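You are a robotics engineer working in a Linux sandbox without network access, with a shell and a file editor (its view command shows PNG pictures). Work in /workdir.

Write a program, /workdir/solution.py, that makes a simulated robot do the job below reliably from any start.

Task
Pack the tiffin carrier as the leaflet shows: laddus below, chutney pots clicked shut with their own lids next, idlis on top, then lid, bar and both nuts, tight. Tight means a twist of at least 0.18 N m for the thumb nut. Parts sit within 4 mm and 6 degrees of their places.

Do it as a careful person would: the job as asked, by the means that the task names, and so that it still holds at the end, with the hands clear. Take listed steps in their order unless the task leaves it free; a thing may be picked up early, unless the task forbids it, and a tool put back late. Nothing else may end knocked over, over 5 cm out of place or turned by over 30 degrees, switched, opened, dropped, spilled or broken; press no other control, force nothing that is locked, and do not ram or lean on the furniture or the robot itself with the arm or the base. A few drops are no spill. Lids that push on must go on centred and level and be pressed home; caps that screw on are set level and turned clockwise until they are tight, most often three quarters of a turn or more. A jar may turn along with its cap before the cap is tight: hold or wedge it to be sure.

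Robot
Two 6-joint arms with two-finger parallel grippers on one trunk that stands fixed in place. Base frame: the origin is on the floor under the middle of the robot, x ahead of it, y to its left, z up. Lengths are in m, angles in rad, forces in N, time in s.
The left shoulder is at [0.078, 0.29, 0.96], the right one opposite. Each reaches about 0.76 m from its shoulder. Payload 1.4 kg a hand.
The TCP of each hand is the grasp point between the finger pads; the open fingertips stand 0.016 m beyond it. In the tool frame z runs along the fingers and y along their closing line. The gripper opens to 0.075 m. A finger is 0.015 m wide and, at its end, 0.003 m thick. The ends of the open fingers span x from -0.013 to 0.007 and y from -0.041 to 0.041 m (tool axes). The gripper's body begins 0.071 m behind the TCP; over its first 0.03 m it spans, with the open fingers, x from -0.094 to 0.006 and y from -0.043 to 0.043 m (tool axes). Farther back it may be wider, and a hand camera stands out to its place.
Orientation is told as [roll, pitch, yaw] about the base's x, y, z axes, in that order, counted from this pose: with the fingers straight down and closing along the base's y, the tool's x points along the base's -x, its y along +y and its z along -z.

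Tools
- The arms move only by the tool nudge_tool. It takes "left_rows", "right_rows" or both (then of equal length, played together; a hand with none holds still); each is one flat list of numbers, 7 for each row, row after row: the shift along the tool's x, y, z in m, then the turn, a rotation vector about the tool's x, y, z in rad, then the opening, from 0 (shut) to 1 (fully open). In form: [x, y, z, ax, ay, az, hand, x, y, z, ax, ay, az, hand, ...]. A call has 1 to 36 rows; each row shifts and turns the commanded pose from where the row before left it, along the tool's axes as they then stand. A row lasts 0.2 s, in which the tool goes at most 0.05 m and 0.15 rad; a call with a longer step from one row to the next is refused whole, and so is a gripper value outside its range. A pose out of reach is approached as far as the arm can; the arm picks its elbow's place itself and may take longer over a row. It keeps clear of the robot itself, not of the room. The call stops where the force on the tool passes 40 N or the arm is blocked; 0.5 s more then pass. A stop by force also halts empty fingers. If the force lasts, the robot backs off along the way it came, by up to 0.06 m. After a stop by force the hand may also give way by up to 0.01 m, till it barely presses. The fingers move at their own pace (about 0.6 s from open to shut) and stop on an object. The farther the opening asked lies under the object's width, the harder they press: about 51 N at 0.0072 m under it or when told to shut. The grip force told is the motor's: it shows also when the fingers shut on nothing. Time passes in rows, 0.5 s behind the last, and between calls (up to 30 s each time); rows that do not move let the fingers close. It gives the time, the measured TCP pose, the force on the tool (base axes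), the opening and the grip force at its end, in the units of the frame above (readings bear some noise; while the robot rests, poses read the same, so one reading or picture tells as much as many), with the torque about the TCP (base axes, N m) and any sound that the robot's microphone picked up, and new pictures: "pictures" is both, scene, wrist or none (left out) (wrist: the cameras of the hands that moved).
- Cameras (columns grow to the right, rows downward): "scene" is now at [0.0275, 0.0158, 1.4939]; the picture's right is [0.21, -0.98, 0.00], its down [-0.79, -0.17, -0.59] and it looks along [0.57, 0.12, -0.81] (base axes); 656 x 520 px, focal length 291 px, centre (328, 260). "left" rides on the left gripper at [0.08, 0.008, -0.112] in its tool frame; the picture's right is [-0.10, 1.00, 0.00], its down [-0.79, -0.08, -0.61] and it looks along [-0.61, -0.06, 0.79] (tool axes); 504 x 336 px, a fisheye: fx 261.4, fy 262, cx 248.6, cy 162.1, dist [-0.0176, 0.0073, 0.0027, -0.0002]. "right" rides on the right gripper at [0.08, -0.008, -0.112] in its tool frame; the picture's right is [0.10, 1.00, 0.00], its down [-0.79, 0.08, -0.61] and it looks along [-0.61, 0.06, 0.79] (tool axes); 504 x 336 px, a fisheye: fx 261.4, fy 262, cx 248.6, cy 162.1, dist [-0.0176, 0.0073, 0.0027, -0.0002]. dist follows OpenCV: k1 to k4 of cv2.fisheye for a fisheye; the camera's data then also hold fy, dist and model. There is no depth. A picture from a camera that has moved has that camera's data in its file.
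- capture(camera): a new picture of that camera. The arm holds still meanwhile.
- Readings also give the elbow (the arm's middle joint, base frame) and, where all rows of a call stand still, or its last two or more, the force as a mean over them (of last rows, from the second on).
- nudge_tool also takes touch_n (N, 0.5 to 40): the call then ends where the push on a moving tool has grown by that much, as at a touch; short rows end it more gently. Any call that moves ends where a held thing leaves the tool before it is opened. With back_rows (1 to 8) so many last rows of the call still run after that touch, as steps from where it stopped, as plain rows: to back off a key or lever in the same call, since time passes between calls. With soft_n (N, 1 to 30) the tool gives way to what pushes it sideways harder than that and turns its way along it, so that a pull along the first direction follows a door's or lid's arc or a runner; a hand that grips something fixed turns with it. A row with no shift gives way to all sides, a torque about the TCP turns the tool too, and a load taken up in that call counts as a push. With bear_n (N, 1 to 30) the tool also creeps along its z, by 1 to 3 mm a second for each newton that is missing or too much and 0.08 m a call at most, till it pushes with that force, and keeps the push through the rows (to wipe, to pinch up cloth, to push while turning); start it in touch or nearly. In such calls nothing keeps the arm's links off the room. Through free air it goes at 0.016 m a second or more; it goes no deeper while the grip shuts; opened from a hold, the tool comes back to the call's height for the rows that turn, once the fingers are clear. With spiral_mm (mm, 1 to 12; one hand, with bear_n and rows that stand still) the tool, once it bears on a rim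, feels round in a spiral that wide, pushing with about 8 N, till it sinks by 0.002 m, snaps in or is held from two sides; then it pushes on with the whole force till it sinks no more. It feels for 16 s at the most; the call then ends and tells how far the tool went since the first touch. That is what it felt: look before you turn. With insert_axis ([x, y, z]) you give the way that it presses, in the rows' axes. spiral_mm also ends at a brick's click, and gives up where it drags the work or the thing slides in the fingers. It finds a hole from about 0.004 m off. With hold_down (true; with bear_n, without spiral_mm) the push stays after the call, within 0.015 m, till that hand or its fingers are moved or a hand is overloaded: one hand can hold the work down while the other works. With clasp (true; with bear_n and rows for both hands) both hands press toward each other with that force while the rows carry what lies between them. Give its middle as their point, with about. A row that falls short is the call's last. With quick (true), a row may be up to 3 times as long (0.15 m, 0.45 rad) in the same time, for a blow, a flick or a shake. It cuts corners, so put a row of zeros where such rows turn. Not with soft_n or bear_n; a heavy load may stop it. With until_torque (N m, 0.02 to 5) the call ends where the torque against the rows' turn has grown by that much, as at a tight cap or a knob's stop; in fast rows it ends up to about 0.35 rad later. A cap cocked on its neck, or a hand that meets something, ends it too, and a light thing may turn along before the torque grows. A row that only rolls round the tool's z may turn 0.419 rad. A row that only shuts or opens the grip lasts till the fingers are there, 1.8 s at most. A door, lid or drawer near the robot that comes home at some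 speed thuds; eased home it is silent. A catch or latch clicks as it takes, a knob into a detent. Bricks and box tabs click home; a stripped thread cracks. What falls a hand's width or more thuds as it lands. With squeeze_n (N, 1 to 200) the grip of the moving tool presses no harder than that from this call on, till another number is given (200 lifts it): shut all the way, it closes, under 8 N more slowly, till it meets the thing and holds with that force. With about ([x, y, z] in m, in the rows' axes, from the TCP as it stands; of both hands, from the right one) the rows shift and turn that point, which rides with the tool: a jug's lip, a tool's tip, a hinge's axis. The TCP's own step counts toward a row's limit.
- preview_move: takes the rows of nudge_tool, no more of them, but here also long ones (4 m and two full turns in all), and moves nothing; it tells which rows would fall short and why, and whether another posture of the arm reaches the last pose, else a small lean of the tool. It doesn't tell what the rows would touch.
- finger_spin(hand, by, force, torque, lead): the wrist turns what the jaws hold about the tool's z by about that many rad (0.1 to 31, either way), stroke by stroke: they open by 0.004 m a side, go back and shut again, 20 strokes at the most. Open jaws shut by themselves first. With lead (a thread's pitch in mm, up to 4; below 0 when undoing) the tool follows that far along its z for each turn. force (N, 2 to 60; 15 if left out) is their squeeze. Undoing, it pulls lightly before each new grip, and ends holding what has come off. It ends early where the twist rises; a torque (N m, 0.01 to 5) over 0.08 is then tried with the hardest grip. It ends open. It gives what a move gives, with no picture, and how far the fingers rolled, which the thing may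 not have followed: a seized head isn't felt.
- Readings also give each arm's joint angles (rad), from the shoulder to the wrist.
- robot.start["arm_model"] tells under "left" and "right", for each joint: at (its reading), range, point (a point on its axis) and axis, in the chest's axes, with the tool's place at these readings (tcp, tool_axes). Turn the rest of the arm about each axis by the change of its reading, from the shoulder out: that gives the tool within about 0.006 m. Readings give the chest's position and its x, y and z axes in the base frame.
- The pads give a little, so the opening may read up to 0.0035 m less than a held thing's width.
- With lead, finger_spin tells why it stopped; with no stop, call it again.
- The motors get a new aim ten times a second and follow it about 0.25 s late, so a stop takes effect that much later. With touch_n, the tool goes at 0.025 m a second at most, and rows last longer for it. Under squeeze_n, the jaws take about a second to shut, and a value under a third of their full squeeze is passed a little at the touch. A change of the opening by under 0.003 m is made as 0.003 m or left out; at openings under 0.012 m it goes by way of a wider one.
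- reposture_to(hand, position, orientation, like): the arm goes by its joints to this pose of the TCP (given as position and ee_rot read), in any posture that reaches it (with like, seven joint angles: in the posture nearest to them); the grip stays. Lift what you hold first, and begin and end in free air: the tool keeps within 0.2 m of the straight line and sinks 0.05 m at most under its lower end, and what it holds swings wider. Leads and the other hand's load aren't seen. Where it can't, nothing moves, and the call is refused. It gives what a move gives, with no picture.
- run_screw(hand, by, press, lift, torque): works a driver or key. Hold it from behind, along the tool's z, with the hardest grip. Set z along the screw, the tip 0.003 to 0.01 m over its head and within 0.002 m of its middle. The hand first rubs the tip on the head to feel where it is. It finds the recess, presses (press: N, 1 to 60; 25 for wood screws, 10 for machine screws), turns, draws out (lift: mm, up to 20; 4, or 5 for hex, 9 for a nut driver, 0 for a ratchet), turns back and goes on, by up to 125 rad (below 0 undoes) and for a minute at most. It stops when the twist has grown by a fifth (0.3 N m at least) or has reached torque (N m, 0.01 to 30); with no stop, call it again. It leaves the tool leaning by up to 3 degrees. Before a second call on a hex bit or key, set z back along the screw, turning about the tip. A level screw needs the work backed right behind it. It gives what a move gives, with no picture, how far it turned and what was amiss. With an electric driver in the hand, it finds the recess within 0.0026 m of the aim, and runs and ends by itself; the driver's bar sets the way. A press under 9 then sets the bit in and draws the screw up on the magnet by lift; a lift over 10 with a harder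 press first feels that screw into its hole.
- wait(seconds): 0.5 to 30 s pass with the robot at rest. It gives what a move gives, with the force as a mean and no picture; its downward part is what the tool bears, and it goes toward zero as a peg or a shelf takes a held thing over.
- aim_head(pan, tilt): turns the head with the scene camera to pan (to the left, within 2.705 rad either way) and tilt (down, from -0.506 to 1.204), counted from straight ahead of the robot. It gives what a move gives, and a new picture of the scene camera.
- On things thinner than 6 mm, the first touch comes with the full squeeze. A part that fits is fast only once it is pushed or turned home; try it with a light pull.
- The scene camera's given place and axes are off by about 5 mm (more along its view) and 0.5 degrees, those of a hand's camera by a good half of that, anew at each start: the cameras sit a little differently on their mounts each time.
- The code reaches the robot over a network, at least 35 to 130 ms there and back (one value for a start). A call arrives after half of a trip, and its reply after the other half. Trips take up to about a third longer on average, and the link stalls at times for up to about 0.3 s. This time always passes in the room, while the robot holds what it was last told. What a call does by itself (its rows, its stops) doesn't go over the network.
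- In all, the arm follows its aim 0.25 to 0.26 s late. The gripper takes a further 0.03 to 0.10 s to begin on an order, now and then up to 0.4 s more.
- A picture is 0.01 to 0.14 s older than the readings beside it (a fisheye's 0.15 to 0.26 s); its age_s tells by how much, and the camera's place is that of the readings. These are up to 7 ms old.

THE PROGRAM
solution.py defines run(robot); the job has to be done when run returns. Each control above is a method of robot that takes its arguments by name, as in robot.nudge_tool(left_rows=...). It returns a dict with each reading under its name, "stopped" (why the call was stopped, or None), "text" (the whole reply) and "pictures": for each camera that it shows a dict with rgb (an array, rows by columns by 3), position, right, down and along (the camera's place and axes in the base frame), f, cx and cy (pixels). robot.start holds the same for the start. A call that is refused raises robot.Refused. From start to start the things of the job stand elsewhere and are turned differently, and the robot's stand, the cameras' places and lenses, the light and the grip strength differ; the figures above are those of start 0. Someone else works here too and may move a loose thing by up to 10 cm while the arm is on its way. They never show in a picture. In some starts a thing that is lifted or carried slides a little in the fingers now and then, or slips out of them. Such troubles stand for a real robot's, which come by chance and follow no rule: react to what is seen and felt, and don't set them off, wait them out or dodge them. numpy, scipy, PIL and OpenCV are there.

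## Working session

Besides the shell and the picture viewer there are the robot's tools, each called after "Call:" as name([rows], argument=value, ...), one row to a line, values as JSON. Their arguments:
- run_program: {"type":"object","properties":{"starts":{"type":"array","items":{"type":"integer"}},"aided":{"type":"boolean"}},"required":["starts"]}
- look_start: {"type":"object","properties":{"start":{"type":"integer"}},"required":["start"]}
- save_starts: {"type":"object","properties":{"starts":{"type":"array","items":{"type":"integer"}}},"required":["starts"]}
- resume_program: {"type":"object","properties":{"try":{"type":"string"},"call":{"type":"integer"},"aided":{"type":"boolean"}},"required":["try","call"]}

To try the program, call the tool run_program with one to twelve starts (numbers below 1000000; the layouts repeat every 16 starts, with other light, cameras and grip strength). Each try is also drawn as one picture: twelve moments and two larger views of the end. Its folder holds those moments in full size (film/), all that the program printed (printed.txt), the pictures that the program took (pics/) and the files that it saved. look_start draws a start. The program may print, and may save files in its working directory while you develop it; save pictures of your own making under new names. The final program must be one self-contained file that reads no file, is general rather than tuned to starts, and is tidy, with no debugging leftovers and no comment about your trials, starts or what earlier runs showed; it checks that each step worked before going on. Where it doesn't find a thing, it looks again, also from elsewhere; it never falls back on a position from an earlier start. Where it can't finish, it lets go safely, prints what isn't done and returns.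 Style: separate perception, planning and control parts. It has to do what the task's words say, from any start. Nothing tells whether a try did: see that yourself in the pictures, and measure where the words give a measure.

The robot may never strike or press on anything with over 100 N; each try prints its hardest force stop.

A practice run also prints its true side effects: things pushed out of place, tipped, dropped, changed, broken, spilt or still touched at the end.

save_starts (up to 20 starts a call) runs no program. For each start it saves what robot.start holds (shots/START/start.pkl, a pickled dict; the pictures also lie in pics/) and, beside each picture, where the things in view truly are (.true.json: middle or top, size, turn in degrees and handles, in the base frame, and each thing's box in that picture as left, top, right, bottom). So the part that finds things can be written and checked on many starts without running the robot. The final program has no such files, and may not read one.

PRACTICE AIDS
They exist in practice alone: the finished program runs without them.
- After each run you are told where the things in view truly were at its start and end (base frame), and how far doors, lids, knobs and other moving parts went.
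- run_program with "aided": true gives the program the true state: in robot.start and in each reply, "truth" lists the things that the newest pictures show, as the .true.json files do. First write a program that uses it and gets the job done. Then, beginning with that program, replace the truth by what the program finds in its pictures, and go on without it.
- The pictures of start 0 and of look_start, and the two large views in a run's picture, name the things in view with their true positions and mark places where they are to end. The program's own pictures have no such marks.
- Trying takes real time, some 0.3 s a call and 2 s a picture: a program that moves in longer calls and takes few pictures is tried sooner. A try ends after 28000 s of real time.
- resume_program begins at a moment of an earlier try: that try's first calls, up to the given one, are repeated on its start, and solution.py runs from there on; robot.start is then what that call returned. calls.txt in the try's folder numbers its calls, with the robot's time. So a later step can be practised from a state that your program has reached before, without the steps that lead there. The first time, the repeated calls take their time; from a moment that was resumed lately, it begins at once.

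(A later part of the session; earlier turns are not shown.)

```bash
cd /workdir && cat src/d_picture.py src/e_world.py
```

```text
# =====================================================================================
# Perception 1: single pictures. Finds the edges of a part and fits its pose to them.
# =====================================================================================

SHADES = {"orange": (0.7, 0.0, -0.7), "pale": (0.0, 0.7, -0.7), "green": (-0.5, 0.8, -0.3),
          "red": (0.8, -0.4, -0.4), "purple": (-0.5, -0.3, 0.8), "dark": (-0.4, -0.3, -0.7)}
SHADE_ROW = {name: i for i, name in enumerate([*SHADES, "steel"])}
TRAY_RGB = np.array([105.0, 92.0, 141.0])
HUES = {"purple": (0.13, 0.40), "wood": (0.33, -0.25), "orange": (0.56, -0.85), "red": (0.95, 0.0),
        "green": (-0.45, -0.5), "grey": (0.0, 0.0)}     # log of red and of blue over green
LEAST_CONTRAST = np.array([5.0, 2.5, 3.0, 4.0, 6.0, 7.0, 2.5])   # of an edge, for each shade
PIXEL_NOISE = 0.5


def joined(edges):
    points, along, out = (np.vstack([edge[i] for edge in edges]) for i in range(3))
    return points, along, out, np.concatenate([np.full(len(edge[0]), SHADE_ROW[edge[3]]) for edge in edges])


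def hidden(points, eye, cans, margin):
    """Which points cannot be seen from the eye because a can, grown by the margin, is in the way."""
    if len(cans) == 0:
        return np.zeros(len(points), bool)
    d = (eye - points)[:, None]
    o = points[:, None, :2] - cans[:, :2]
    a, b, c = (d[..., :2] ** 2).sum(-1) + 1e-12, (o * d[..., :2]).sum(-1), (o ** 2).sum(-1)

    def crossing(radius):
        root = np.sqrt(np.maximum(b * b - a * (c - np.maximum(radius, 0) ** 2), 0))
        return (-b - root) / a, (-b + root) / a

    rise = np.maximum(d[..., 2], 1e-6)
    first, last = crossing(cans[:, 3] + margin)
    first = np.maximum(np.maximum(first, (cans[:, 4] - margin - points[:, 2:]) / rise), 0)
    last = np.minimum(np.minimum(last, (cans[:, 5] + margin - points[:, 2:]) / rise), 1)
    bore_first, bore_last = crossing(np.where(cans[:, 2] > 0, cans[:, 2] - margin, 0))
    return ((first < last) & ~((first >= bore_first) & (last <= bore_last))).any(1)


def colour_gains(shot):
    """Gains that give the trays their usual colour, and the number of pixels they rest on."""
    rgb = cv2.GaussianBlur(np.asarray(shot["rgb"], np.float32)[..., :3], (0, 0), 1.5)
    r, g, b = np.moveaxis(np.log(rgb + 6), 2, 0)
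    purple = (r + b - 2 * g > 0.3) & (b > r) & (g > 3.5)
    if purple.sum() < 500:
        return np.ones(3), 0
    return TRAY_RGB / np.median(rgb[purple], 0), int(purple.sum())


class Picture:
    def __init__(self, camera, shot, gains):
        self.camera = camera
        self.stated = camera_pose(shot)
        self.focal = np.array([shot["f"], shot.get("fy", shot["f"])], float)
        self.centre = np.array([shot["cx"], shot["cy"]], float)
        self.fisheye = shot.get("dist")
        self.rgb = cv2.GaussianBlur(np.asarray(shot["rgb"], np.float32)[..., :3], (0, 0), 0.7) * np.float32(gains)
        chroma = np.linalg.norm(self.rgb - self.rgb.mean(2, keepdims=True), axis=2)
        self.shades = np.vstack([self.rgb @ np.float32(v) for v in SHADES.values()] + [-chroma])
        self.free = np.zeros(self.rgb.shape[:2], np.uint8)
        self.free[3:-3, 3:-3] = 1
        if self.fisheye is not None:
            v, u = np.indices(self.free.shape)
            self.free[np.hypot(u - self.centre[0], v - self.centre[1]) > self.focal[0]] = 0

    def lens(self, angle):
        square, k = np.minimum(angle ** 2, 2.5), self.fisheye
        return 1 + square * (k[0] + square * (k[1] + square * (k[2] + square * k[3])))

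    def pixel(self, points):
        """Pixels of points that are given in the camera's frame."""
        if self.fisheye is None:
            return points[..., :2] / np.maximum(points[..., 2:], 1e-3) * self.focal + self.centre
        r = np.hypot(points[..., 0], points[..., 1]) + 1e-12
        angle = np.arctan2(r, points[..., 2])
        return points[..., :2] * (angle * self.lens(angle) / r)[..., None] * self.focal + self.centre

    def ray(self, pixels):
        m = (np.asarray(pixels, float) - self.centre) / self.focal
        if self.fisheye is None:
            return unit(np.concatenate([m, np.ones_like(m[..., :1])], -1))
        angle = r = np.linalg.norm(m, axis=-1) + 1e-12
        for _ in range(4):
            angle = r / self.lens(angle)
        return np.concatenate([m * (np.sin(angle) / r)[..., None], np.cos(angle)[..., None]], -1)

    def cover(self, spheres, margin):
        """Marks what lies behind these spheres (camera's frame) as out of sight."""
        distance = np.linalg.norm(spheres[:, :3], axis=1)
        near = (spheres[:, 2] > 0.25 * distance) & (distance > 1.3 * spheres[:, 3])
        sizes = self.focal[0] * spheres[:, 3] / (distance if self.fisheye is not None else np.abs(spheres[:, 2]) + 1e-6)
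        for at, size in zip(self.pixel(spheres[near, :3]), sizes[near]):
            cv2.circle(self.free, (int(round(at[0])), int(round(at[1]))), int(1.05 * size + margin), 0, -1)

    def index(self, pixels):
        return tuple(np.clip(np.round(pixels[..., i]), 0, self.free.shape[1 - i] - 1).astype(int) for i in (1, 0))

    def is_free(self, pixels):
        return self.free[self.index(pixels)] > 0

    def has_colour(self, pixels, colour):
        rgb = self.rgb[self.index(pixels)]
        level, logs = rgb.mean(-1), np.log(rgb + 6)
        hue = logs[..., [0, 2]] - logs[..., 1:2]
        nearest = np.array(list(HUES))[np.linalg.norm(hue[..., None, :] - list(HUES.values()), axis=-1).argmin(-1)]
        if colour == "white":
            return (nearest == "grey") & (level > 115)
        if colour == "black":
            return ((nearest == "grey") | (nearest == "purple")) & (level < 60)
        return nearest == colour

    def line_strength(self, points, across):
        """How clearly a thin line runs through these points (camera's frame)."""
        at = [self.pixel(points + k * across) for k in (-0.003, -0.0007, 0.0007, 0.003)]
        levels = np.log(np.array([self.rgb[self.index(a)].mean(-1) + 10 for a in at]))
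        return np.abs(np.diff(levels, axis=0)).sum(0) - np.abs(levels[0] - levels[3]), self.is_free(at[1])

    def shade_at(self, pixels, rows):
        rows_each = self.free.shape[0]
        v = np.clip(pixels[..., 1], 0, rows_each - 1) + rows * rows_each
        return cv2.remap(self.shades, np.float32(pixels[..., 0]), np.float32(v), cv2.INTER_LINEAR,
                         borderMode=cv2.BORDER_REPLICATE)

    def project_edges(self, points, along, out):
        """Pixels, tangents and outward normals of edge points given in the camera's frame."""
        at = self.pixel(points)
        tangent = unit(self.pixel(points + 1e-4 * along) - at)
        normal = tangent[..., ::-1] * [1, -1]
        normal *= np.sign((normal * (self.pixel(points + 1e-4 * out) - at)).sum(-1, keepdims=True) + 1e-15)
        return at, tangent, normal

    def seek_edges(self, at, tangent, normal, rows, reach):
        """How far outward the best edge lies from each pixel, within reach; NaN where there is none."""
        steps = np.arange(-reach - 1.5, reach + 1.6, 0.5)
        scan = at[:, None] + steps[:, None] * normal[:, None]
        profile = sum(self.shade_at(scan + k * tangent[:, None], rows[:, None]) for k in (-1.2, 0.0, 1.2)) / 3
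        fall, steps = (profile[:, :-4] - profile[:, 4:]) / 2, steps[3:-3]
        before, middle, after = fall[:, :-2], fall[:, 1:-1], fall[:, 2:]
        peak = (middle >= before) & (middle > after) & (middle > LEAST_CONTRAST[rows, None]) & self.is_free(scan[:, 3:-3])
        score = np.where(peak, middle, 0) * np.exp(-0.5 * (steps / reach) ** 2)
        best = np.arange(len(at)), score.argmax(1)
        fine = 0.25 * (before - after)[best] / np.minimum((before - 2 * middle + after)[best], -1e-6)
        return np.where(score[best] > 0, steps[best[1]] + fine, np.nan)


def rough_tray_pose(picture, guess, doubt):
    """The pose near a poor guess that has purple inside the tray's rim and wood round it, and its doubt."""
    points, _, out, _ = joined(Tray().outline(None))
    pixels = np.moveaxis(np.indices(picture.free.shape)[::-1], 0, -1)
    signs = (np.float32(picture.has_colour(pixels, "purple")) - picture.has_colour(pixels, "wood")) * picture.free
    dice, best, spread = np.random.default_rng(0), np.zeros(6), 1.5 * doubt
    for margin in (0.024, 0.016, 0.010, 0.007, 0.005, 0.004):
        offs = dice.multivariate_normal(best, spread, 700, check_valid="ignore")
        R = Rotation.from_rotvec(offs[:, 3:]).as_matrix().transpose(0, 2, 1)
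        scores = -0.002 * (offs @ np.linalg.pinv(doubt) * offs).sum(1)
        for k in (-1.0, -0.4, 0.4, 1.0):
            seen = apply(guess, (points + k * margin * out) @ R + offs[:, None, :3])
            scores -= np.sign(k) * signs[picture.index(picture.pixel(seen))].mean(1) / 4
        elite = offs[np.argsort(-scores)[:35]]
        best, spread = elite.mean(0), 1.5 * np.cov(elite.T) + 0.002 * doubt
    return guess @ small_move(best), spread + 0.01 * doubt


class Sighting:
    """The pose of a part in the camera's frame, fitted to its edges in one picture."""

    def __init__(self, picture, part, guess, doubt, shown):
        self.pose, self.support, self.share = guess, 0, 0.0
        self.expected = 0
        reach = None
        while reach != 2.0:
            R = self.pose[:3, :3]
            points, along, out, rows = (a[shown] for a in joined(part.outline(inverse(self.pose)[:3, 3])))
            seen = apply(self.pose, points)
            at, tangent, normal = picture.project_edges(seen, along @ R.T, out @ R.T)
            scale = picture.focal[0] / np.linalg.norm(seen, axis=1)
            if reach is None:
                reach = self.first_reach(points, scale, doubt)
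            else:
                reach = max(0.6 * reach, 2.0)
            free = picture.is_free(at)
            offset = picture.seek_edges(at, tangent, normal, rows, reach)
            found = free & ~np.isnan(offset)
            self.expected = int(free.sum())
            if found.sum() < 6:
                return
            edge = at[found] + offset[found, None] * normal[found]
            planes = unit(np.cross(picture.ray(edge), along[found] @ R.T))
            planes *= (np.sign((planes * (out[found] @ R.T)).sum(1)) * scale[found])[:, None]
            spacing = np.median(np.linalg.norm(np.diff(at, axis=0), axis=1))
            for width in (reach / 2, reach / 3, max(reach / 5, 0.6)):
                miss = (planes * apply(self.pose, points[found])).sum(1)
                local = planes @ self.pose[:3, :3]
                J = np.c_[local, np.cross(points[found], local)]
                weight = min(spacing / 3, 1.0) / (1 + (miss / (2 * width)) ** 2) ** 2 / max(width * 0.8, PIXEL_NOISE) ** 2
                H, slope = self.information(J, miss, weight, normal[found])
                moved = move_of(inverse(guess) @ self.pose)
                step = doubt @ np.linalg.solve(np.eye(6) + H @ doubt, H @ moved - slope) - moved
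                self.pose = guess @ small_move(moved + step)
        values, axes = np.linalg.eigh(H)
        sure = values > 1e-9 * values[-1]
        self.rows = (axes[:, sure] * np.sqrt(values[sure])).T
        self.rest = -(axes[:, sure] / np.sqrt(values[sure])).T @ (slope + H @ step)
        self.support = int((np.abs(miss + J @ step) < 0.8).sum())
        self.share = self.support / self.expected

    @staticmethod
    def first_reach(points, scale, doubt):
        spread = [np.trace(G @ doubt @ G.T) for G in (np.c_[np.eye(3), -skew(p)] for p in points[::7])]
        return float(np.clip(2.0 * np.sqrt(max(spread)) * np.median(scale), 3.5, 40.0))

    @staticmethod
    def information(J, miss, weight, normals):
        """Normal equations, less what a common bias of the edges or of the shape could explain."""
        bias = np.c_[0.25 * np.ones(len(J)), 0.12 * normals, J * np.r_[[0.00012] * 3, [0.002] * 3]]
        A = np.c_[J, miss]
        cross = A.T @ (bias * weight[:, None])
        M = A.T @ (A * weight[:, None]) - cross @ np.linalg.solve(np.eye(9) + bias.T @ (bias * weight[:, None]), cross.T)
        return M[:6, :6], M[:6, 6]


# =====================================================================================
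# Perception 2: the world. One Kalman filter holds the errors of both arms, of the scene
# camera and of every thing's pose, so each picture calibrates the robot as well.
# =====================================================================================

HANDS = ("left", "right")
CELL = 0.002
GOOD_SHARE = 0.5


def other_hand(hand):
    return HANDS[1 - HANDS.index(hand)]


def on_level(shift, yaw):
    """Spread of a pose that may change only by sliding on a level top."""
    return np.array([shift, shift, 0.0, 0.0, 0.0, yaw])


def all_round(shift, angle):
    return np.array([shift] * 3 + [angle] * 3)


def placed_cans(cans, T):
    cans = np.array(cans, float).reshape(-1, 6)
    feet = apply(T, cans[:, [0, 1, 4]])
    return np.c_[feet[:, :2], cans[:, 2:4], feet[:, 2], feet[:, 2] + cans[:, 5] - cans[:, 4]]


class Thing:
    def __init__(self, part, T, slot):
        self.part = part
        self.pose = T           # in the holder's tool frame while it is held, else in the base frame
        self.slot = slot
        self.holder = None
        self.packed = False     # moves along with the frame
        self.covered = False    # no longer worth looking for
        self.lost = False
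        self.sight = "unseen"   # in the last picture: "seen", "missed" or "unseen"
        self.share = 0.0
        self.credit = 0         # times seen, less times missed

    def __repr__(self):
        return self.part.name


class World:
    def __init__(self, start):
        self.arms = {hand: ArmModel(start, hand) for hand in HANDS}
        self.slots = {"left": slice(0, 36), "right": slice(36, 72), "scene": slice(72, 78)}
        self.doubt = np.diag(np.r_[ArmModel.SPREAD, ArmModel.SPREAD, 0.005, 0.005, 0.008, [0.01] * 3] ** 2)
        self.scene_error = np.zeros(6)
        self.last_q = {hand: arm.q for hand, arm in self.arms.items()}
        self.gains = {camera: (np.ones(3), 0) for camera in self.slots}
        self.things = []

    # ---- state ----

    def add(self, part, T, spread):
        n = len(self.doubt)
        self.things.append(Thing(part, T, slice(n, n + 6)))
        self.doubt = np.pad(self.doubt, (0, 6))
        self.doubt[n:, n:] = np.diag(spread ** 2)
        return self.things[-1]

    def remove(self, thing):
        self.things.remove(thing)
        self.doubt[thing.slot] = 0
        self.doubt[:, thing.slot] = 0

    def state(self):
        return (self.doubt.copy(), self.scene_error, [arm.errors.copy() for arm in self.arms.values()],
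                [thing.pose for thing in self.things])

    def restore(self, state):
        """Forgets what was learnt since that state."""
        self.doubt, self.scene_error = state[0].copy(), state[1]
        for arm, errors in zip(self.arms.values(), state[2]):
            arm.errors = errors.copy()
        for thing, T in zip(self.things, state[3]):
            thing.pose = T

    def all(self, kind):
        return [thing for thing in self.things if isinstance(thing.part, kind)]

    def where(self, thing):
        return self.arms[thing.holder].tool() @ thing.pose if thing.holder else thing.pose

    def camera(self, picture):
        if picture.camera == "scene":
            return picture.stated @ small_move(self.scene_error)
        return self.arms[picture.camera].camera()

    def cans(self, without=()):
        """Bulk of the things, in the base frame."""
        return np.vstack([placed_cans([], np.eye(4))] + [placed_cans(thing.part.cans(), self.where(thing))
                                                         for thing in self.things if not (thing in without or thing.lost)])

    def ground(self, point):
        """Height of the tray or table under a point."""
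        for tray in self.all(Tray):
            x, y, _ = np.abs(apply(inverse(tray.pose), point))
            if x < TRAY_HALF_X and y < TRAY_HALF_Y:
                return TABLE_Z + TRAY_FLOOR
        return TABLE_Z

    def hand_motion(self, hand):
        J = np.zeros((6, len(self.doubt)))
        if hand:
            J[:, self.slots[hand]] = self.arms[hand].sensitivity()
        return J

    def camera_motion(self, picture):
        J = self.hand_motion(picture.camera if picture.camera in HANDS else None)
        last = self.slots[picture.camera].stop
        J[:, last - 6:last] = adjoint(self.camera(picture))
        return J

    def relative_motion(self, thing, motion):
        """How a thing moves (in its own frame) with the state, against something that has this motion."""
        J = adjoint(inverse(self.where(thing))) @ (self.hand_motion(thing.holder) - motion)
        J[:, thing.slot] += np.eye(6)
        return J

    def correct(self, x):
        for hand, arm in self.arms.items():
            arm.errors = arm.errors + x[self.slots[hand]]
        self.scene_error = self.scene_error + x[self.slots["scene"]]
        for thing in self.things:
            thing.pose = thing.pose @ small_move(x[thing.slot])

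    def loosen(self, things, spread, about_pose=None):
        """These things may have moved together by so much, in the axes of a pose (else of the first)."""
        about_pose = self.where(things[0]) if about_pose is None else about_pose
        G = np.zeros((len(self.doubt), 6))
        for thing in things:
            G[thing.slot] = adjoint(inverse(self.where(thing)) @ about_pose) * spread
        self.doubt += G @ G.T

    def group(self, thing):
        return [thing] + [other for other in self.things if thing.packed and other.packed and other is not thing]

    def hand_over(self, thing, holder):
        """Lets a thing ride with a hand, or with the table if the holder is None."""
        T, J = self.where(thing), self.relative_motion(thing, self.hand_motion(holder))
        self.doubt[thing.slot] = J @ self.doubt
        self.doubt[:, thing.slot] = self.doubt @ J.T
        thing.holder = holder
        thing.pose = inverse(self.arms[holder].tool()) @ T if holder else T

    def put(self, thing, T, spread, on=None):
        """Sets a thing's pose (base frame) afresh; if it rests on another, it shares that one's doubt."""
        thing.pose, thing.holder, thing.lost = T, None, False
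        J = np.zeros((6, len(self.doubt)))
        if on:
            J[:, on.slot] = adjoint(inverse(T) @ on.pose)
        self.doubt[thing.slot] = J @ self.doubt
        self.doubt[:, thing.slot] = self.doubt @ J.T
        self.doubt[thing.slot, thing.slot] += np.diag(spread ** 2)

    def set_down(self, thing, z):
        """A thing has come to stand level on the table or a tray, about where it was let go."""
        T = self.where(thing)
        self.put(thing, flat_pose(*T[:2, 3], z, yaw_of(T)), on_level(0.003, 0.05 if thing.part.period else 0.0))

    def let_drift(self):
        """What the arm models do not explain changes as the arms move."""
        for hand, arm in self.arms.items():
            keep = 0.98 * np.exp(-np.linalg.norm((arm.q - self.last_q[hand]) * [3, 3, 3, 2, 2, 1]))
            index = np.arange(len(self.doubt))[self.slots[hand]][ArmModel.DRIFT]
            arm.errors[ArmModel.DRIFT] *= keep
            self.doubt[index] *= keep
            self.doubt[:, index] *= keep
            self.doubt[index, index] += (1 - keep ** 2) * ArmModel.DRIFT_SPREAD ** 2
            self.last_q[hand] = arm.q

    # ---- pictures ----

    def develop(self, camera, shot):
        """Makes a picture of a shot: colours balanced, the robot masked out."""
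        (old, weight), (new, count) = self.gains[camera], colour_gains(shot)
        if count:
            self.gains[camera] = (old * weight + new * count) / (weight + count), weight + count
        picture = Picture(camera, shot, self.gains[camera][0])
        self.let_drift()
        to_camera = inverse(self.camera(picture))
        for hand, arm in self.arms.items():
            if hand == camera:
                picture.cover(carried(to_camera @ arm.tool(), hand_spheres(arm.opening)[:-len(CAMERA_BOOM)]), 4)
            else:
                picture.cover(carried(to_camera, arm.spheres()), 5)
        return picture

    def shown(self, picture, part, T, without):
        """Which points of a part's outline are in plain view at this pose."""
        camera = self.camera(picture)
        eye = apply(inverse(T), camera[:3, 3])
        points = joined(part.outline(eye))[0]
        seen = apply(inverse(camera) @ T, points)
        shown = (seen[:, 2] > 0.02) & (np.linalg.norm(seen, axis=1) < (1.5 if picture.camera == "scene" else 0.55))
        if (shown & picture.is_free(picture.pixel(seen))).sum() < 8:
            return np.zeros(len(points), bool)
        if part.period:
            shown &= ~hidden(points, eye, np.array(part.cans()), -0.0007)
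        return shown & ~hidden(apply(T, points) + 0.0015 * EZ, camera[:3, 3], self.cans(without), 0.001)

    def observe(self, picture, tries=1):
        """Fits every known thing in the picture, the surest first, and learns from each."""
        for thing in sorted(self.things, key=lambda t: (t.holder != picture.camera, -t.part.radius)):
            thing.sight = "unseen"
            if not (thing.covered or thing.lost):
                self.track(picture, thing, tries)

    def track(self, picture, thing, tries=1):
        shown = self.shown(picture, thing.part, self.where(thing), [thing])
        if not shown.any():
            return
        J = self.relative_motion(thing, self.camera_motion(picture))
        doubt = J @ self.doubt @ J.T + np.diag(on_level(0.001, 0.015 if thing.part.period else 0.0) ** 2)
        guess = inverse(self.camera(picture)) @ self.where(thing)
        if isinstance(thing.part, Tray) and np.trace(doubt[:3, :3]) > 0.005 ** 2:
            guess, doubt = rough_tray_pose(picture, guess, doubt)
        best, dice = None, np.random.default_rng(0)
        for attempt in range(tries):
            off = dice.multivariate_normal(np.zeros(6), doubt, check_valid="ignore") * (attempt > 0)
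            sighting = Sighting(picture, thing.part, guess @ small_move(off), doubt, shown)
            if best is None or sighting.support > best.support:
                best = sighting
            if best.share > 0.7:
                break
        thing.share = best.share
        if best.expected < max(12, 0.2 * len(shown)):
            return
        if best.share >= GOOD_SHARE:
            thing.sight = "seen"
            thing.credit += 1
            self.fuse(picture, thing, best)
        elif best.share < 0.35:
            thing.sight = "missed"
            thing.credit -= 1

    def fuse(self, picture, thing, sighting):
        def linearised():
            miss = move_of(inverse(self.where(thing)) @ self.camera(picture) @ sighting.pose)
            H = sighting.rows @ self.relative_motion(thing, self.camera_motion(picture))
            return sighting.rows @ miss + sighting.rest, H, H @ self.doubt @ H.T + np.eye(len(H))

        miss, H, S = linearised()
        if miss @ np.linalg.solve(S, miss) > 30:
            if thing.holder:
                self.loosen([thing], all_round(0.002, 0.04))
            elif thing.packed:
                self.loosen(self.group(thing), on_level(0.002, 0.02))
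                self.loosen([thing], all_round(0.0005, 0.005) * (not isinstance(thing.part, Frame)))
            elif not isinstance(thing.part, Tray):
                self.loosen([thing], on_level(0.003, 0.03 if thing.part.period else 0.0))
            miss, H, S = linearised()
        noise = max(1.0, miss @ np.linalg.solve(S, miss) / 12)
        x = np.zeros(len(self.doubt))
        for _ in range(2):
            miss, H, S = linearised()
            gain = np.linalg.solve(S + (noise ** 2 - 1) * np.eye(len(H)), H @ self.doubt).T
            step = gain @ (miss + H @ x) - x
            self.correct(step)
            x += step
        self.doubt -= gain @ H @ self.doubt
        self.doubt = (self.doubt + self.doubt.T) / 2

    # ---- finding things afresh ----

    def top_view(self, picture, colour, centre, half):
        """Cells on a level through the centre: their places, which have the colour, which are in view."""
        ticks = np.arange(-half, half, CELL)
        places = (grid(ticks, ticks, [0.0]) + centre).reshape(len(ticks), len(ticks), 3)
        seen = apply(inverse(self.camera(picture)), places)
        at = picture.pixel(seen)
        free = picture.is_free(at) & (seen[..., 2] > 0.02)
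        return places, np.float32(free & picture.has_colour(at, colour)), np.float32(free)

    def find_trays(self, picture):
        """Poses of the trays that show in the picture."""
        places, purple, _ = self.top_view(picture, "purple", np.array([0.55, 0.0, TABLE_Z + TRAY_RIM]), 0.85)
        purple = cv2.morphologyEx(np.uint8(purple), cv2.MORPH_OPEN, np.ones((3, 3), np.uint8))
        labels, count = ndimage.label(ndimage.binary_closing(purple, iterations=3))
        poses = []
        for label in range(1, count + 1):
            points = np.float32(places[labels == label][:, :2])
            if len(points) * CELL ** 2 > 0.025:
                (x, y), size, angle = cv2.minAreaRect(points)
                if 0.27 < min(size) and max(size) < 0.38:
                    poses.append(flat_pose(x, y, TABLE_Z, wrap(np.radians(angle), np.pi / 2)))
        return poses

    def patches(self, picture, part, centre, half):
        """Places and turns at which a patch of the part's colour has about its shape, the best first."""
        places, coloured, free = self.top_view(picture, part.colour, centre + EZ * part.face, half + 0.09)
        cans = np.array(part.cans(), float)
        size = int((np.abs(cans[:, 0]) + cans[:, 3]).max() / CELL) + 6
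        cells = grid(*[np.arange(-size, size + 1) * CELL] * 2, [0.0])
        yaws = np.arange(0, part.period, np.pi / 18) if part.period else [0.0]
        scores = []
        for yaw in yaws:
            local = cells @ turn(EZ * yaw)
            outside = (np.linalg.norm(local[:, None, :2] - cans[:, :2], axis=2) - cans[:, 3]).min(1)
            score = 0.0
            for sign, kernel in ((1, (outside < 0) & (outside > -0.025)), (-1, (outside > 0.003) & (outside < 0.011))):
                kernel = np.float32(kernel.reshape(2 * size + 1, -1)) / kernel.sum()
                score += sign * cv2.filter2D(coloured, -1, kernel) / np.maximum(cv2.filter2D(free, -1, kernel), 0.6)
            scores.append(score)
        best = np.max(scores, 0)
        near = np.abs(places - centre)[..., :2].max(-1) < half
        peaks = np.argwhere(near & (best > 0.22) & (best >= ndimage.maximum_filter(best, 11)))
        peaks = sorted(map(tuple, peaks), key=lambda cell: -best[cell])[:10]
        return [(places[cell], yaws[np.argmax([score[cell] for score in scores])]) for cell in peaks]

    def is_vacant(self, part, T):
        return not any(self.overlaps(part, T, other.part, other.pose) for other in self.things
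                       if not (other.lost or other.holder))

    def find(self, picture, part, centre, half, level=None):
        """Poses at which a part that is not yet known shows near a place, the clearest first."""
        level_at = self.ground if level is None else lambda point: level
        found = []
        for place, yaw in self.patches(picture, part, np.r_[centre[:2], level_at(centre)], half):
            T = flat_pose(*place[:2], level_at(place), yaw)
            if not self.is_vacant(part, T):
                continue
            camera, shown = self.camera(picture), self.shown(picture, part, T, [])
            if shown.sum() < 0.4 * len(shown):
                continue
            doubt = np.diag(np.array([0.004, 0.004, 0.001, 0.004, 0.004, 0.1 if part.period else 0.0]) ** 2)
            sighting = Sighting(picture, part, inverse(camera) @ T, doubt, shown)
            if sighting.share > 0.6 and sighting.expected > 0.4 * len(shown):
                T = camera @ sighting.pose
                found.append((sighting.support, flat_pose(*T[:2, 3], level_at(place), yaw_of(T))))
        return [T for _, T in sorted(found, key=lambda pair: -pair[0])]

    @staticmethod
    def overlaps(part, T, other, other_T):
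        if isinstance(other, Tray) or not -other.height + 0.005 < other_T[2, 3] - T[2, 3] < part.height - 0.005:
            return False
        return any(np.linalg.norm((apply(other_T, [x, y, 0]) - T[:3, 3])[:2]) < 0.8 * (r + part.radius)
                   for x, y, _, r, _, _ in other.cans() if not (other.height > part.height + 0.01 and r > 0.05
                                                                and T[2, 3] > other_T[2, 3] + 0.001))

    def seat_evidence(self, picture, tin):
        """Positive where a tin shows the two seats of the pots, negative where it shows dividers."""
        T = inverse(self.camera(picture)) @ self.where(tin)
        eye = inverse(T)[:3, 3]
        seats = [ring(np.array([s * SEAT_X, 0, SEAT_H]), SEAT_R, "steel", 40) for s in (1, -1)]
        walls = [line(-0.05 * a + EZ * DIVIDER_H, 0.05 * a + EZ * DIVIDER_H, b, "steel", 40) for a, b in ((EX, EY), (EY, EX))]
        means = []
        for points, _, out, _ in (joined(seats), joined(walls)):
            strength, free = picture.line_strength(apply(T, points), out @ T[:3, :3].T)
            free &= ~hidden(points, eye, np.array(tin.part.cans()), 0.001)
            if free.sum() < 20:
                return 0.0
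            means.append(np.median(strength[free]))
        return float(means[0] - means[1])
```

```bash
cd /workdir && cat src/f_plan.py src/g_control.py
```

```text
# =====================================================================================
# Planning: room for the hand, ways between poses, viewpoints, and how to hold things.
# A hand pose is planned as x, y, z, roll, pitch, yaw (see hand_pose).
# =====================================================================================

AMPLE_ROOM = 0.03
HOVER = 0.035           # a hand stops this far above a thing to look at it
LET_GO = 0.006          # and opens by this much to let it go
ARM_LENGTH = 0.3        # weighs a turn of the hand against a shift
TRUNK_FRONT, TRUNK_TOP = 0.10, 1.0
SIDE_ROOM = {"left": 0.25, "right": 0.10}   # how far past the outer edge of the trays an arm may swing
BACK_ROOM = 0.07                            # and how far past their far edge


def spheres_round(cans):
    """Small spheres along the lower and upper edges of cans."""
    rings = [ring(np.array([x, y, z]), r - 0.002, "", max(6, int(r / 0.0016)))[0]
             for x, y, _, r, bottom, top in cans for z in {bottom + 0.002, max(top - 0.002, bottom + 0.002)}]
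    points = np.vstack(rings)
    return np.c_[points, np.full(len(points), 0.002)]


def distance_to_cans(spheres, cans):
    """Least gap between each set of spheres and the cans, which count as standing on the table."""
    flat = np.float32(spheres.reshape(-1, 4))
    gaps = np.full(len(flat), AMPLE_ROOM, np.float32)
    index = np.arange(len(flat))
    x, y, z, r = flat.T
    for cx, cy, inner, outer, _, top in np.float32(cans[np.argsort(-cans[:, 5])]):
        low = z - r < top + AMPLE_ROOM
        if not low.all():
            index, x, y, z, r = (a[low] for a in (index, x, y, z, r))
        rho = np.sqrt((x - cx) ** 2 + (y - cy) ** 2)
        near = np.flatnonzero(rho - r < outer + AMPLE_ROOM)
        side = np.maximum(rho[near] - outer, inner - rho[near] if inner > 0 else -1)
        above = z[near] - top
        here = np.hypot(np.maximum(side, 0), np.maximum(above, 0)) + np.minimum(np.maximum(side, above), 0) - r[near]
        gaps[index[near]] = np.minimum(gaps[index[near]], here)
    return gaps.reshape(spheres.shape[:-1]).min(-1)


def screened(points, eye, spheres):
    """Which points lie behind a sphere, seen from the eye."""
    rays, centres = unit(points - eye), spheres[:, :3] - eye
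    along = np.clip(rays @ centres.T, 0, np.linalg.norm(points - eye, axis=1)[:, None])
    return ((centres ** 2).sum(1) - 2 * along * (rays @ centres.T) + along ** 2 < (spheres[:, 3] + 0.004) ** 2).any(1)


def path_length(way):
    steps = np.diff(way, axis=-2)
    return np.maximum(np.linalg.norm(steps[..., :3], axis=-1), ARM_LENGTH * np.linalg.norm(steps[..., 3:], axis=-1))


def subdivided(way, parts):
    t = (np.arange(parts) / parts)[:, None]
    legs = way[..., :-1, None, :] * (1 - t) + way[..., 1:, None, :] * t
    return np.concatenate([legs.reshape(way.shape[:-2] + (-1, 6)), way[..., -1:, :]], -2)


class Goal:
    """A place for a thing, on another thing or else in the base frame; it is reached from this far above."""

    def __init__(self, base, offset, lift):
        self.base, self.offset, self.lift = base, offset, lift

    @property
    def pose(self):
        return self.base.pose @ self.offset if self.base else self.offset

    def moved(self, by):
        return Goal(self.base, self.offset @ by, self.lift)

    def above(self, height):
        return self.pose @ pose(p=EZ * height)


class Planner:
    def __init__(self, world):
        self.world = world
        self.unknown_top = TABLE_Z + ROD_TOP     # things not found yet may stand this high
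        self.dice = np.random.default_rng(0)

    def load(self, hand):
        """Spheres round what the hand holds, in its tool frame."""
        held = [thing for thing in self.world.things if thing.holder == hand]
        return np.vstack([np.zeros((0, 4))] + [carried(t.pose, spheres_round(t.part.cans())) for t in held])

    def obstacles(self, hand, without=()):
        world = self.world
        cans = [world.cans([*without] + [thing for thing in world.things if thing.holder == hand])]
        cans += [placed_cans(thing.part.fittings(), thing.pose) for thing in world.things if thing.packed and not thing.covered]
        x, y = np.linspace(-1, 1, 21) * (TRAY_HALF_X - 0.006), np.linspace(-1, 1, 21) * (TRAY_HALF_Y - 0.006)
        rim = np.vstack([grid(x, y[[0, -1]], [0]), grid(x[[0, -1]], y, [0])])
        for tray in world.all(Tray):
            cans.append(np.c_[apply(tray.pose, rim)[:, :2], np.tile([0, 0.008, 0, TABLE_Z + TRAY_RIM - 0.004], (len(rim), 1))])
        cans.append([[*arm.kin.shoulder[:2], 0, 0.055, 0, 1.05] for arm in world.arms.values()])
        return np.vstack(cans)

    def room(self, hand, T, opening, cans, load=np.zeros((0, 4))):
        """For each of a stack of hand poses: the least gap to anything, and the joints' slack."""
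        arm = self.world.arms[hand]
        q = arm.solve(T)
        slack, gaps = arm.kin.slack(q), np.full(T.shape[:-2], -AMPLE_ROOM)
        reached = slack > -0.2
        own = carried(T[reached], np.vstack([hand_spheres(opening), load]))
        links = arm.link_spheres(q[reached])
        lowest = (own[..., 2] - own[..., 3]).min(-1)
        over_table = lowest - self.unknown_top
        over_table = np.where((self.unknown_top > TABLE_Z) | (over_table < 0), over_table, 3 * over_table)
        trunk = (np.maximum(own[..., 0] - TRUNK_FRONT, own[..., 2] - TRUNK_TOP) - own[..., 3]).min(-1)
        whole = np.concatenate([own[:, ::6], own[:, -len(load) - 12:], links], 1)
        gaps[reached] = np.min([distance_to_cans(own, cans), distance_to_cans(links[:, 9:], cans), over_table, trunk,
                                self.inside_bounds(whole), self.from_other_arm(hand, whole)], 0)
        return gaps, slack

    def inside_bounds(self, spheres):
        trays = np.array([tray.pose[:2, 3] for tray in self.world.all(Tray)])
        if len(trays) < 2:
            return np.full(len(spheres), AMPLE_ROOM)
        x, y, z, r = np.moveaxis(spheres, -1, 0)
        left = trays[:, 1].max() + TRAY_HALF_Y + SIDE_ROOM["left"] - y
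        right = y - (trays[:, 1].min() - TRAY_HALF_Y - SIDE_ROOM["right"])
        back = trays[:, 0].max() + TRAY_HALF_X + BACK_ROOM - x
        return (np.minimum(np.minimum(left, right), back) - r).min(-1) + 0.02

    def from_other_arm(self, hand, spheres):
        other = self.world.arms[other_hand(hand)].spheres()
        other = np.vstack([other[:-30:5], other[-30:]])
        gaps = np.full(len(spheres), AMPLE_ROOM)
        near = np.flatnonzero(np.abs(spheres[..., 1, None] - np.percentile(other[:, 1], [0, 50, 100])).min((1, 2)) < 0.14)
        for chunk in np.array_split(near, len(near) // 200 + 1):
            part = spheres[chunk]
            squares = ((part[..., :3] ** 2).sum(-1)[..., None] + (other[:, :3] ** 2).sum(-1)
                       - 2 * part[..., :3] @ other[:, :3].T)
            gaps[chunk] = (np.sqrt(np.abs(squares)) - part[..., 3:] - other[:, 3]).min((1, 2), initial=1.0) - 0.01
        return gaps

    def route(self, hand, goal, opening):
        """Corners of a clear way from where the hand is to the goal; a load is kept about level."""
        ends = np.array([hand_coordinates(self.world.arms[hand].tool()), hand_coordinates(goal)])
        cans, load = self.obstacles(hand), self.load(hand)
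        end_gaps, end_slack = self.room(hand, hand_pose(ends), opening, cans, load)
        if end_slack[1] < -0.02:
            raise Setback(f"the {hand} hand cannot reach that far")
        end_slack = np.maximum(end_slack, -0.05)

        def fault(ways, parts):
            poses = subdivided(ways, parts)
            gaps, slack = self.room(hand, hand_pose(poses), opening, cans, load)
            away = [np.linalg.norm(poses[..., :3] - end[:3], axis=-1) for end in ends]
            wanted = np.minimum(np.minimum(*(g - 0.002 + 0.2 * d for g, d in zip(end_gaps, away))), 0.018)
            return np.maximum((wanted - gaps).max(-1), 0) + 0.4 * np.maximum(min(0.06, *end_slack) - 0.005 - slack.min(-1), 0)

        if fault(ends[None], 30)[0] == 0:
            return ends
        middle = ends + [[0.15], [-0.15]] * (ends[1] - ends[0]) + [0, 0, 0.03, 0, 0, 0]
        spread = np.tile([0.06, 0.05, 0.05, 0.0, 0.05 if len(load) else 0.2, 0.3], (2, 1))
        best, least = None, np.inf
        for round_ in range(9):
            corners = middle + spread * self.dice.normal(size=(50, 2, 6)) * self.dice.uniform(0.2, 1.2, (50, 1, 1))
            ways = np.concatenate([np.tile(ends[:1], (50, 1, 1)), corners, np.tile(ends[1:], (50, 1, 1))], 1)
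            faults = fault(ways, 10)
            costs = 40 * faults + path_length(ways).sum(-1)
            order = np.argsort(costs)
            if costs[order[0]] < least:
                best, least, left_over = ways[order[0]], costs[order[0]], faults[order[0]]
            if left_over == 0 and round_ >= 1:
                break
            middle, spread = (best[1:3] + corners[order[:5]].mean(0)) / 2, spread * 0.85
        if left_over > 0.008:
            raise Setback(f"the {hand} hand finds no clear way")
        return best

    def timed(self, hand, way, opening, pace):
        """One pose for each row: slow where there is little room and toward the ends."""
        dense = subdivided(way, 24)
        along = np.r_[0, np.cumsum(path_length(dense))]
        gaps = self.room(hand, hand_pose(dense), opening, self.obstacles(hand), self.load(hand))[0]
        limits = np.clip(gaps, min(0.006, pace), pace)
        limits = (limits + 0.4 * np.abs(along[:, None] - along)).min(1)
        marks = [0.0]
        while marks[-1] < along[-1]:
            ease = min(0.004 + 0.7 * marks[-1], 0.0012 + 0.55 * (along[-1] - marks[-1]))
            marks.append(min(marks[-1] + min(np.interp(marks[-1], along, limits), ease), along[-1]))
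        return hand_pose(np.array([np.interp(marks[1:] or [0.0], along, column) for column in dense.T]).T)

    def poses_facing(self, hand, point, distances, opening, n=1200, askew=0.0):
        """Hand poses with room round them, drawn at random, from which its camera looks toward a point."""
        arm, draw = self.world.arms[hand], self.dice.uniform
        outward = bearing(point - arm.kin.shoulder)
        R = (about(2, outward + draw(-1, 1, n) * (0.4 + askew)) @ about(1, -draw(-0.2, 0.6 + askew, n))
             @ about(0, draw(-0.25, 0.25, n)) @ about(2, draw(-1.3, 1.3, n)) @ FINGERS_DOWN)
        rays = unit([-0.33, 0, 0.94] + askew * draw(-1, 1, (n, 3)) * [0.6, 1.0, 0.0]) * draw(*distances, (n, 1))
        T = np.tile(np.eye(4), (n, 1, 1))
        T[:, :3, :3] = R
        T[:, :3, 3] = point - (R @ (arm.mount()[:3, 3] + rays)[..., None])[..., 0]
        T = T[(arm.slack(T) > 0.1) & ((R @ unit(rays)[..., None])[:, 2, 0] < -0.35)]
        return T[self.room(hand, T, opening, self.obstacles(hand), self.load(hand))[0] > 0.025]

    def lookout(self, hand, points, opening=MAX_OPENING):
        """The pose from which the hand's camera sees most of these points, and from nearest."""
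        arm, other = self.world.arms[hand], self.world.arms[other_hand(hand)]
        T = self.poses_facing(hand, points.mean(0), (0.16, 0.36), opening, 4000, 0.6)
        if len(T) == 0:
            raise Setback(f"the {hand} hand finds no place to look from")
        cans, scores = self.world.cans(), []
        for tool in T[:400]:
            camera = tool @ arm.mount()
            seen = apply(inverse(camera), points)
            spheres = np.vstack([carried(tool, hand_spheres(opening)[:-len(CAMERA_BOOM)]), other.spheres()])
            clear = ((np.abs(unit(seen)[:, :2]) < (0.7, 0.5)).all(1) & ~screened(points, camera[:3, 3], spheres)
                     & ~hidden(points, camera[:3, 3], cans, 0.0))
            scores.append((clear / np.linalg.norm(seen, axis=1) ** 0.5).sum())
        return T[np.argmax(scores)]

    def viewpoints(self, hand, point, distances, count, opening=MAX_OPENING):
        """Hand poses, as unlike each other as may be, from which its camera has a point in plain view."""
        arm, T = self.world.arms[hand], self.poses_facing(hand, point, distances, opening)
        if len(T) == 0:
            return []
        q = arm.solve(T) * [2, 2, 2, 1.5, 1.5, 0.7]
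        chosen = [np.linalg.norm(q - np.median(q, 0), axis=1).argmin()]
        while len(chosen) < count:
            chosen.append(np.linalg.norm(q[:, None] - q[chosen], axis=2).min(1).argmax())
        tour = chosen[:1]
        while set(chosen) - set(tour):
            tour.append(min(set(chosen) - set(tour), key=lambda i: np.linalg.norm(q[i] - q[tour[-1]])))
        return list(T[tour])

    def ease(self, hand, T, opening, cans, lift):
        """How well poses suit the hand, as a gap in m: room round it, and reach there and lifted."""
        arm = self.world.arms[hand]
        raised = T.copy()
        raised[..., 2, 3] += lift
        q = arm.solve(T)
        ease = 0.1 * np.minimum(arm.kin.slack(q), arm.slack(raised) + 0.02) - 0.001
        fit = ease > 0
        ease[fit] = np.minimum(ease[fit], self.room(hand, T[fit], opening, cans)[0])
        awkward = 0.0003 * np.nan_to_num(4 * q[..., 4] ** 2 + q[..., 5] ** 2) + 0.014 * (1 + T[..., 2, 2])
        return np.minimum(ease, 0.009 + 0.1 * ease) - awkward * np.clip(ease / 0.01, 0.2, 1.0)

    def goal_ease(self, hand, thing, goal, holds):
        """Ease of each hold at a goal, for each turn of the thing."""
        T = goal.pose @ thing.part.turns()[:, None] @ holds
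        return self.ease(hand, T, thing.part.width + LET_GO, self.obstacles(hand, [thing]), goal.lift)

    def best_hold(self, hand, thing, goals):
        """The ease, the hold (in the thing's frame) and the goal that suit the hand best."""
        part = thing.part
        holds, turns = part.holds(), part.turns()
        at_start = self.ease(hand, thing.pose @ turns[:, None] @ holds, part.width + part.spare,
                             self.obstacles(hand, [thing]), HOVER)
        at_goals = np.array([self.goal_ease(hand, thing, goal, holds).max(0) for goal in goals])
        ease = -0.003 * np.logaddexp(-at_start.max(0) / 0.003, -at_goals / 0.003)
        i, j = np.unravel_index(ease.argmax(), ease.shape)
        return ease[i, j], turns[at_start[:, j].argmax()] @ holds[j], goals[i]

    def best_turn(self, hand, thing, goal):
        """The goal of a held thing, turned as suits the hand best."""
        ease = self.goal_ease(hand, thing, goal, inverse(thing.pose)[None])[:, 0]
        return goal.moved(thing.part.turns()[ease.argmax()])


# =====================================================================================
# Control. The joints are soft and stick: long moves lead each joint by its friction,
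# and the last millimetre is made with short pulses.
# =====================================================================================

STIFFNESS = np.array([80.0, 80.0, 80.0, 10.0, 10.0, 10.0])
LAG = np.array([0.0, 0.0, 0.0, 0.08, 0.08, 0.08])
ROW_TIME, MOST_ROWS = 0.2, 36
JOINT_SETS = grid(*[[0, 1]] * 6)[1:]


class Friction:
    """Learns for each joint how far its aim must lead it: a bias, and a band to either side."""

    def __init__(self, kin):
        self.kin = kin
        self.state = np.zeros((6, 2))
        self.doubt = np.tile(np.eye(2) * 0.005 ** 2, (6, 1, 1))
        self.stick = np.zeros((6, 3))       # what a pulse needs on top of that, by its direction

    def band(self, q):
        torques = np.abs(self.kin.weight_torques(q))
        return np.array([0.008, 0.005, 0.010, 0.019, 0.019, 0.015]) + torques * [0, 0.0022, 0.001, 0.004, 0.004, 0]

    def lead(self, q, side):
        return self.state[:, 0] + side * (self.band(q) + self.state[:, 1])

    def pulse(self, q, step):
        side = np.sign(step)
        return self.lead(q, 1.1 * side) + side * self.stick[np.arange(6), side.astype(int)] + step / 0.9

    def learn_move(self, q, side, lead, travel):
        self.doubt += np.diag([(0.0003 + 0.002 * travel) ** 2, (0.0002 + 0.0015 * travel) ** 2])
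        self.stick *= np.exp(-20 * travel)
        H = np.stack([np.ones(6), side], 1)
        spread = np.einsum("jab,jb->ja", self.doubt, H)
        gain = spread / ((spread * H).sum(1) + 0.002 ** 2)[:, None] * np.abs(side)[:, None]
        self.state += gain * np.clip(lead - self.lead(q, side), -0.008, 0.008)[:, None]
        self.doubt -= gain[:, :, None] * spread[:, None, :]

    def learn_pulse(self, step, moved):
        side = np.sign(step)
        short = side * (step - moved)
        short = np.where(side * moved < 0.4 * np.abs(step), np.maximum(short, 0.0025), short)
        index = np.arange(6), side.astype(int)
        self.stick[index] = np.clip(self.stick[index] + 0.55 * np.abs(side) * np.clip(short, -0.006, 0.006), -0.012, 0.014)


class Tolerance:
    """How exactly a point that rides with the hand is to be placed."""

    def __init__(self, across, height, lean, yaw):
        self.limits = np.array([across, across, height, lean, lean, yaw])

    def error(self, at, goal, point):
        shift = apply(goal, point) - apply(at, point)
        return np.r_[shift, turn_vector(goal[:3, :3] @ at[:3, :3].T)] / self.limits


class Hand:
    def __init__(self, robot, world, planner, name):
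        self.robot, self.world, self.planner, self.name = robot, world, planner, name
        self.arm = world.arms[name]
        self.friction = Friction(self.arm.kin)
        self.aim = self.arm.q       # joint angles of the commanded pose
        self.in_step = False        # whether aim is known to be what the robot was told
        self.opening = MAX_OPENING  # as commanded
        self.squeeze = FULL_SQUEEZE
        self.reply = robot.start

    @property
    def at(self):
        return self.arm.tool()

    @property
    def width(self):
        return self.arm.opening

    @property
    def held(self):
        return next((thing for thing in self.world.things if thing.holder == self.name), None)

    # ---- calls ----

    def take_readings(self, reply, way=()):
        self.reply = reply
        for name, arm in self.world.arms.items():
            arm.read(reply, way if name == self.name else ())

    def synchronise(self):
        """Makes the commanded pose a known one: where the hand is."""
        T = self.arm.kin.tool(self.arm.q)
        c = [float(v) for v in hand_coordinates(T)]
        self.aim = self.arm.q
        try:
            self.take_readings(self.robot.reposture_to(hand=self.name, position=c[:3], orientation=c[3:],
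                                                       like=[float(v) for v in np.insert(self.arm.q, 2, 0.0)]))
            self.in_step = True
        except self.robot.Refused:
            self.in_step = False

    def send(self, aims, way=(), **options):
        """Plays joint aims, one a row. Raises a Setback if the robot stops short."""
        limits, rows, last = self.arm.kin.limits, [], self.aim
        for aim in np.clip(aims, limits[:, 0] + 0.003, limits[:, 1] - 0.003):
            distance, angle = gap(*self.arm.kin.tool(np.array([last, aim])))
            count = int(max(distance / 0.046, angle / 0.138)) + 1
            between = np.linspace(last, aim, count + 1)
            T = self.arm.kin.tool(between)
            rows += [(move_of(inverse(T[i]) @ T[i + 1]), between[i + 1]) for i in range(count)]
            last = aim
        batches = np.array_split(np.arange(len(rows)), (len(rows) - 1) // MOST_ROWS + 1)
        for batch in batches:
            flat = [float(v) for i in batch for v in (*rows[i][0], self.opening / MAX_OPENING)]
            reply = self.robot.nudge_tool(**{self.name + "_rows": flat}, **options)
            stopped = reply["stopped"] or ("commanded pose is now" in reply["text"] and "it fell short")
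            self.take_readings(reply, way if batch is batches[-1] and not stopped else ())
            self.aim = rows[batch[-1]][1]
            if stopped:
                self.aim, self.in_step = self.arm.q, False
                raise Stopped(f"the {self.name} hand was stopped: {stopped}")

    # ---- moves ----

    def exert(self, q, force, point):
        """Lead of the joints with which a point of the hand pushes with a force."""
        T, P, A = self.arm.kin.chain(q)
        lever = (T[..., :3, :3] @ point + T[..., :3, 3])[..., None, :] - P
        return (np.cross(lever, force) * A).sum(-1) / STIFFNESS

    def bearing_load(self, q):
        """Lead of the joints that carries what the hand holds."""
        thing = self.held
        return self.exert(q, thing.part.weight * EZ, thing.pose[:3, 3]) if thing else 0 * q

    def relaxed(self, q):
        """The aim at which no joint strains against its friction."""
        return q + self.friction.lead(q, 0) + self.bearing_load(q)

    def follow(self, poses, free=True):
        """Takes the real hand through poses, one a row; free says that it touches nothing."""
        arm, way, flank = self.arm, [self.arm.q], self.arm.side
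        for T in poses:
            flank = arm.side_after(flank, arm.solve(T, flank) - way[-1])
            way.append(arm.solve(T, flank))
            if arm.kin.slack(way[-1]) < -0.07:
                raise Setback(f"the {self.name} hand cannot reach that far")
        self.follow_joints(np.array(way), free)

    def follow_joints(self, way, free=True):
        way = np.vstack([way, way[-1], way[-1]])
        way[1:-1] = (way[:-2] + 2 * way[1:-1] + way[2:]) / 4
        steps, sides = np.diff(way, axis=0), [np.zeros(6)]
        for before, step in zip([steps[0], *steps], steps):
            turning = (before * sides[-1] > 0.003) & (step * sides[-1] < 0)
            sides.append(np.clip(sides[-1] + np.where(turning, 0, step / 0.0015), -1, 1))
        way, sides = way[1:], np.array(sides[1:])
        aims = way + self.friction.lead(way, sides) + self.bearing_load(way) + LAG * steps / ROW_TIME
        before = self.arm.q
        self.send(np.vstack([aims, aims[-1], self.relaxed(way[-1])]), way[:-4])
        steady = (np.abs(sides[-7:].sum(0)) == len(sides[-7:])) & (np.abs(steps[-8:].sum(0)) > 0.006) & free
        self.friction.learn_move(self.arm.q, sides[-1] * steady, aims[-1] - self.bearing_load(way[-1]) - self.arm.q,
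                                 min(np.linalg.norm(way[-1] - before), 1.0))

    def go(self, goal, pace=0.028):
        """Goes to a pose by a clear way."""
        if not self.in_step:
            self.synchronise()
        opening = max(self.width, self.opening)
        self.follow(self.planner.timed(self.name, self.planner.route(self.name, goal, opening), opening, pace))

    def straight(self, goal, pace=0.012, free=True):
        way = np.array([hand_coordinates(self.at), hand_coordinates(goal)])
        self.follow(self.planner.timed(self.name, way, self.width, pace), free)

    def dip(self, depth, point):
        """Lowers a point of the hand by the shoulder alone, so that the other joints stay where they are."""
        T, P, A = self.arm.kin.chain(self.arm.q)
        step = -depth / np.cross(A[1], apply(T, point) - P[1])[2]
        self.follow_joints(self.arm.q + np.linspace(0, step, int(abs(depth) / 0.002) + 2)[:, None] * np.eye(6)[1], False)

    def pulse(self, step, learn=True):
        """Moves joints by a few mrad; those whose step is zero stay put."""
        before = self.arm.q
        aim = before + self.friction.pulse(before, step) + self.bearing_load(before)
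        self.send([aim, aim, self.relaxed(before + step)])
        if learn:
            self.friction.learn_pulse(step, self.arm.q - before)

    def best_step(self, error, tolerance, point):
        """The pulse that leaves the least error, seeing that each joint that moves adds scatter."""
        arm = self.arm
        T, P, A = arm.kin.chain(arm.q)
        J = np.vstack([np.cross(A, apply(T, point) - P).T, A.T]) / tolerance.limits[:, None]
        weights = (J ** 2).sum(0)
        Js = J * JOINT_SETS[:, None, :]
        steps = np.linalg.solve(Js.transpose(0, 2, 1) @ Js + np.diag(0.02 * weights), (error @ Js)[..., None])[..., 0]
        costs = (((error - steps @ J.T) ** 2).sum(1) + (weights * (0.0007 ** 2 * JOINT_SETS + (0.25 * steps) ** 2)).sum(1))
        step = np.clip(steps[costs.argmin()], -0.015, 0.015)
        return step + (arm.side_after(arm.side, np.sign(step)) - arm.side) * arm.errors[ArmModel.PLAY]

    def settle(self, goal, tolerance, point=np.zeros(3), tries=12):
        """Corrects the pose till a point of the hand is within the tolerance."""
        for _ in range(tries):
            error = tolerance.error(self.at, goal, point)
            if max(np.hypot(*error[:2]), *np.abs(error[2:])) < 1:
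                return True
            self.pulse(self.best_step(error, tolerance, point))
        return False

    def set_grip(self, opening, squeeze=FULL_SQUEEZE):
        if not self.in_step:
            self.synchronise()
        self.opening = float(np.clip(opening, 0.0, MAX_OPENING))
        options = {} if squeeze == self.squeeze else {"squeeze_n": squeeze}
        self.squeeze = squeeze
        self.send([self.aim] * 2, **options)

    def look(self, tries=1):
        picture = self.world.develop(self.name, self.robot.capture(camera=self.name)["pictures"][self.name])
        self.world.observe(picture, tries)
        return picture

    # ---- holding ----

    def bringing(self, T):
        """The pose of the hand that brings what it holds to T."""
        return T @ inverse(self.held.pose)

    def shut_on(self, thing, hold):
        """Shuts the fingers, which draws the thing to their middle."""
        self.set_grip(0.0, thing.part.squeeze)
        if not -0.005 < self.width - thing.part.width < 0.004:
            raise Setback(f"the {self.name} hand did not get hold of the {thing}")
        self.world.hand_over(thing, self.name)
        thing.pose = shifted(thing.pose, -EY * (thing.pose @ hold)[1, 3])
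        self.world.loosen([thing], np.array([0.0004, 0.001, 0.0004, 0.03, 0.015, 0.03]), self.at)

    def let_go(self):
        thing = self.held
        self.world.hand_over(thing, None)
        self.set_grip(max(self.width, thing.part.width) + max(LET_GO, 0.5 * thing.part.spare), self.squeeze)

    def rise(self, height):
        self.straight(shifted(self.at, EZ * height))
```

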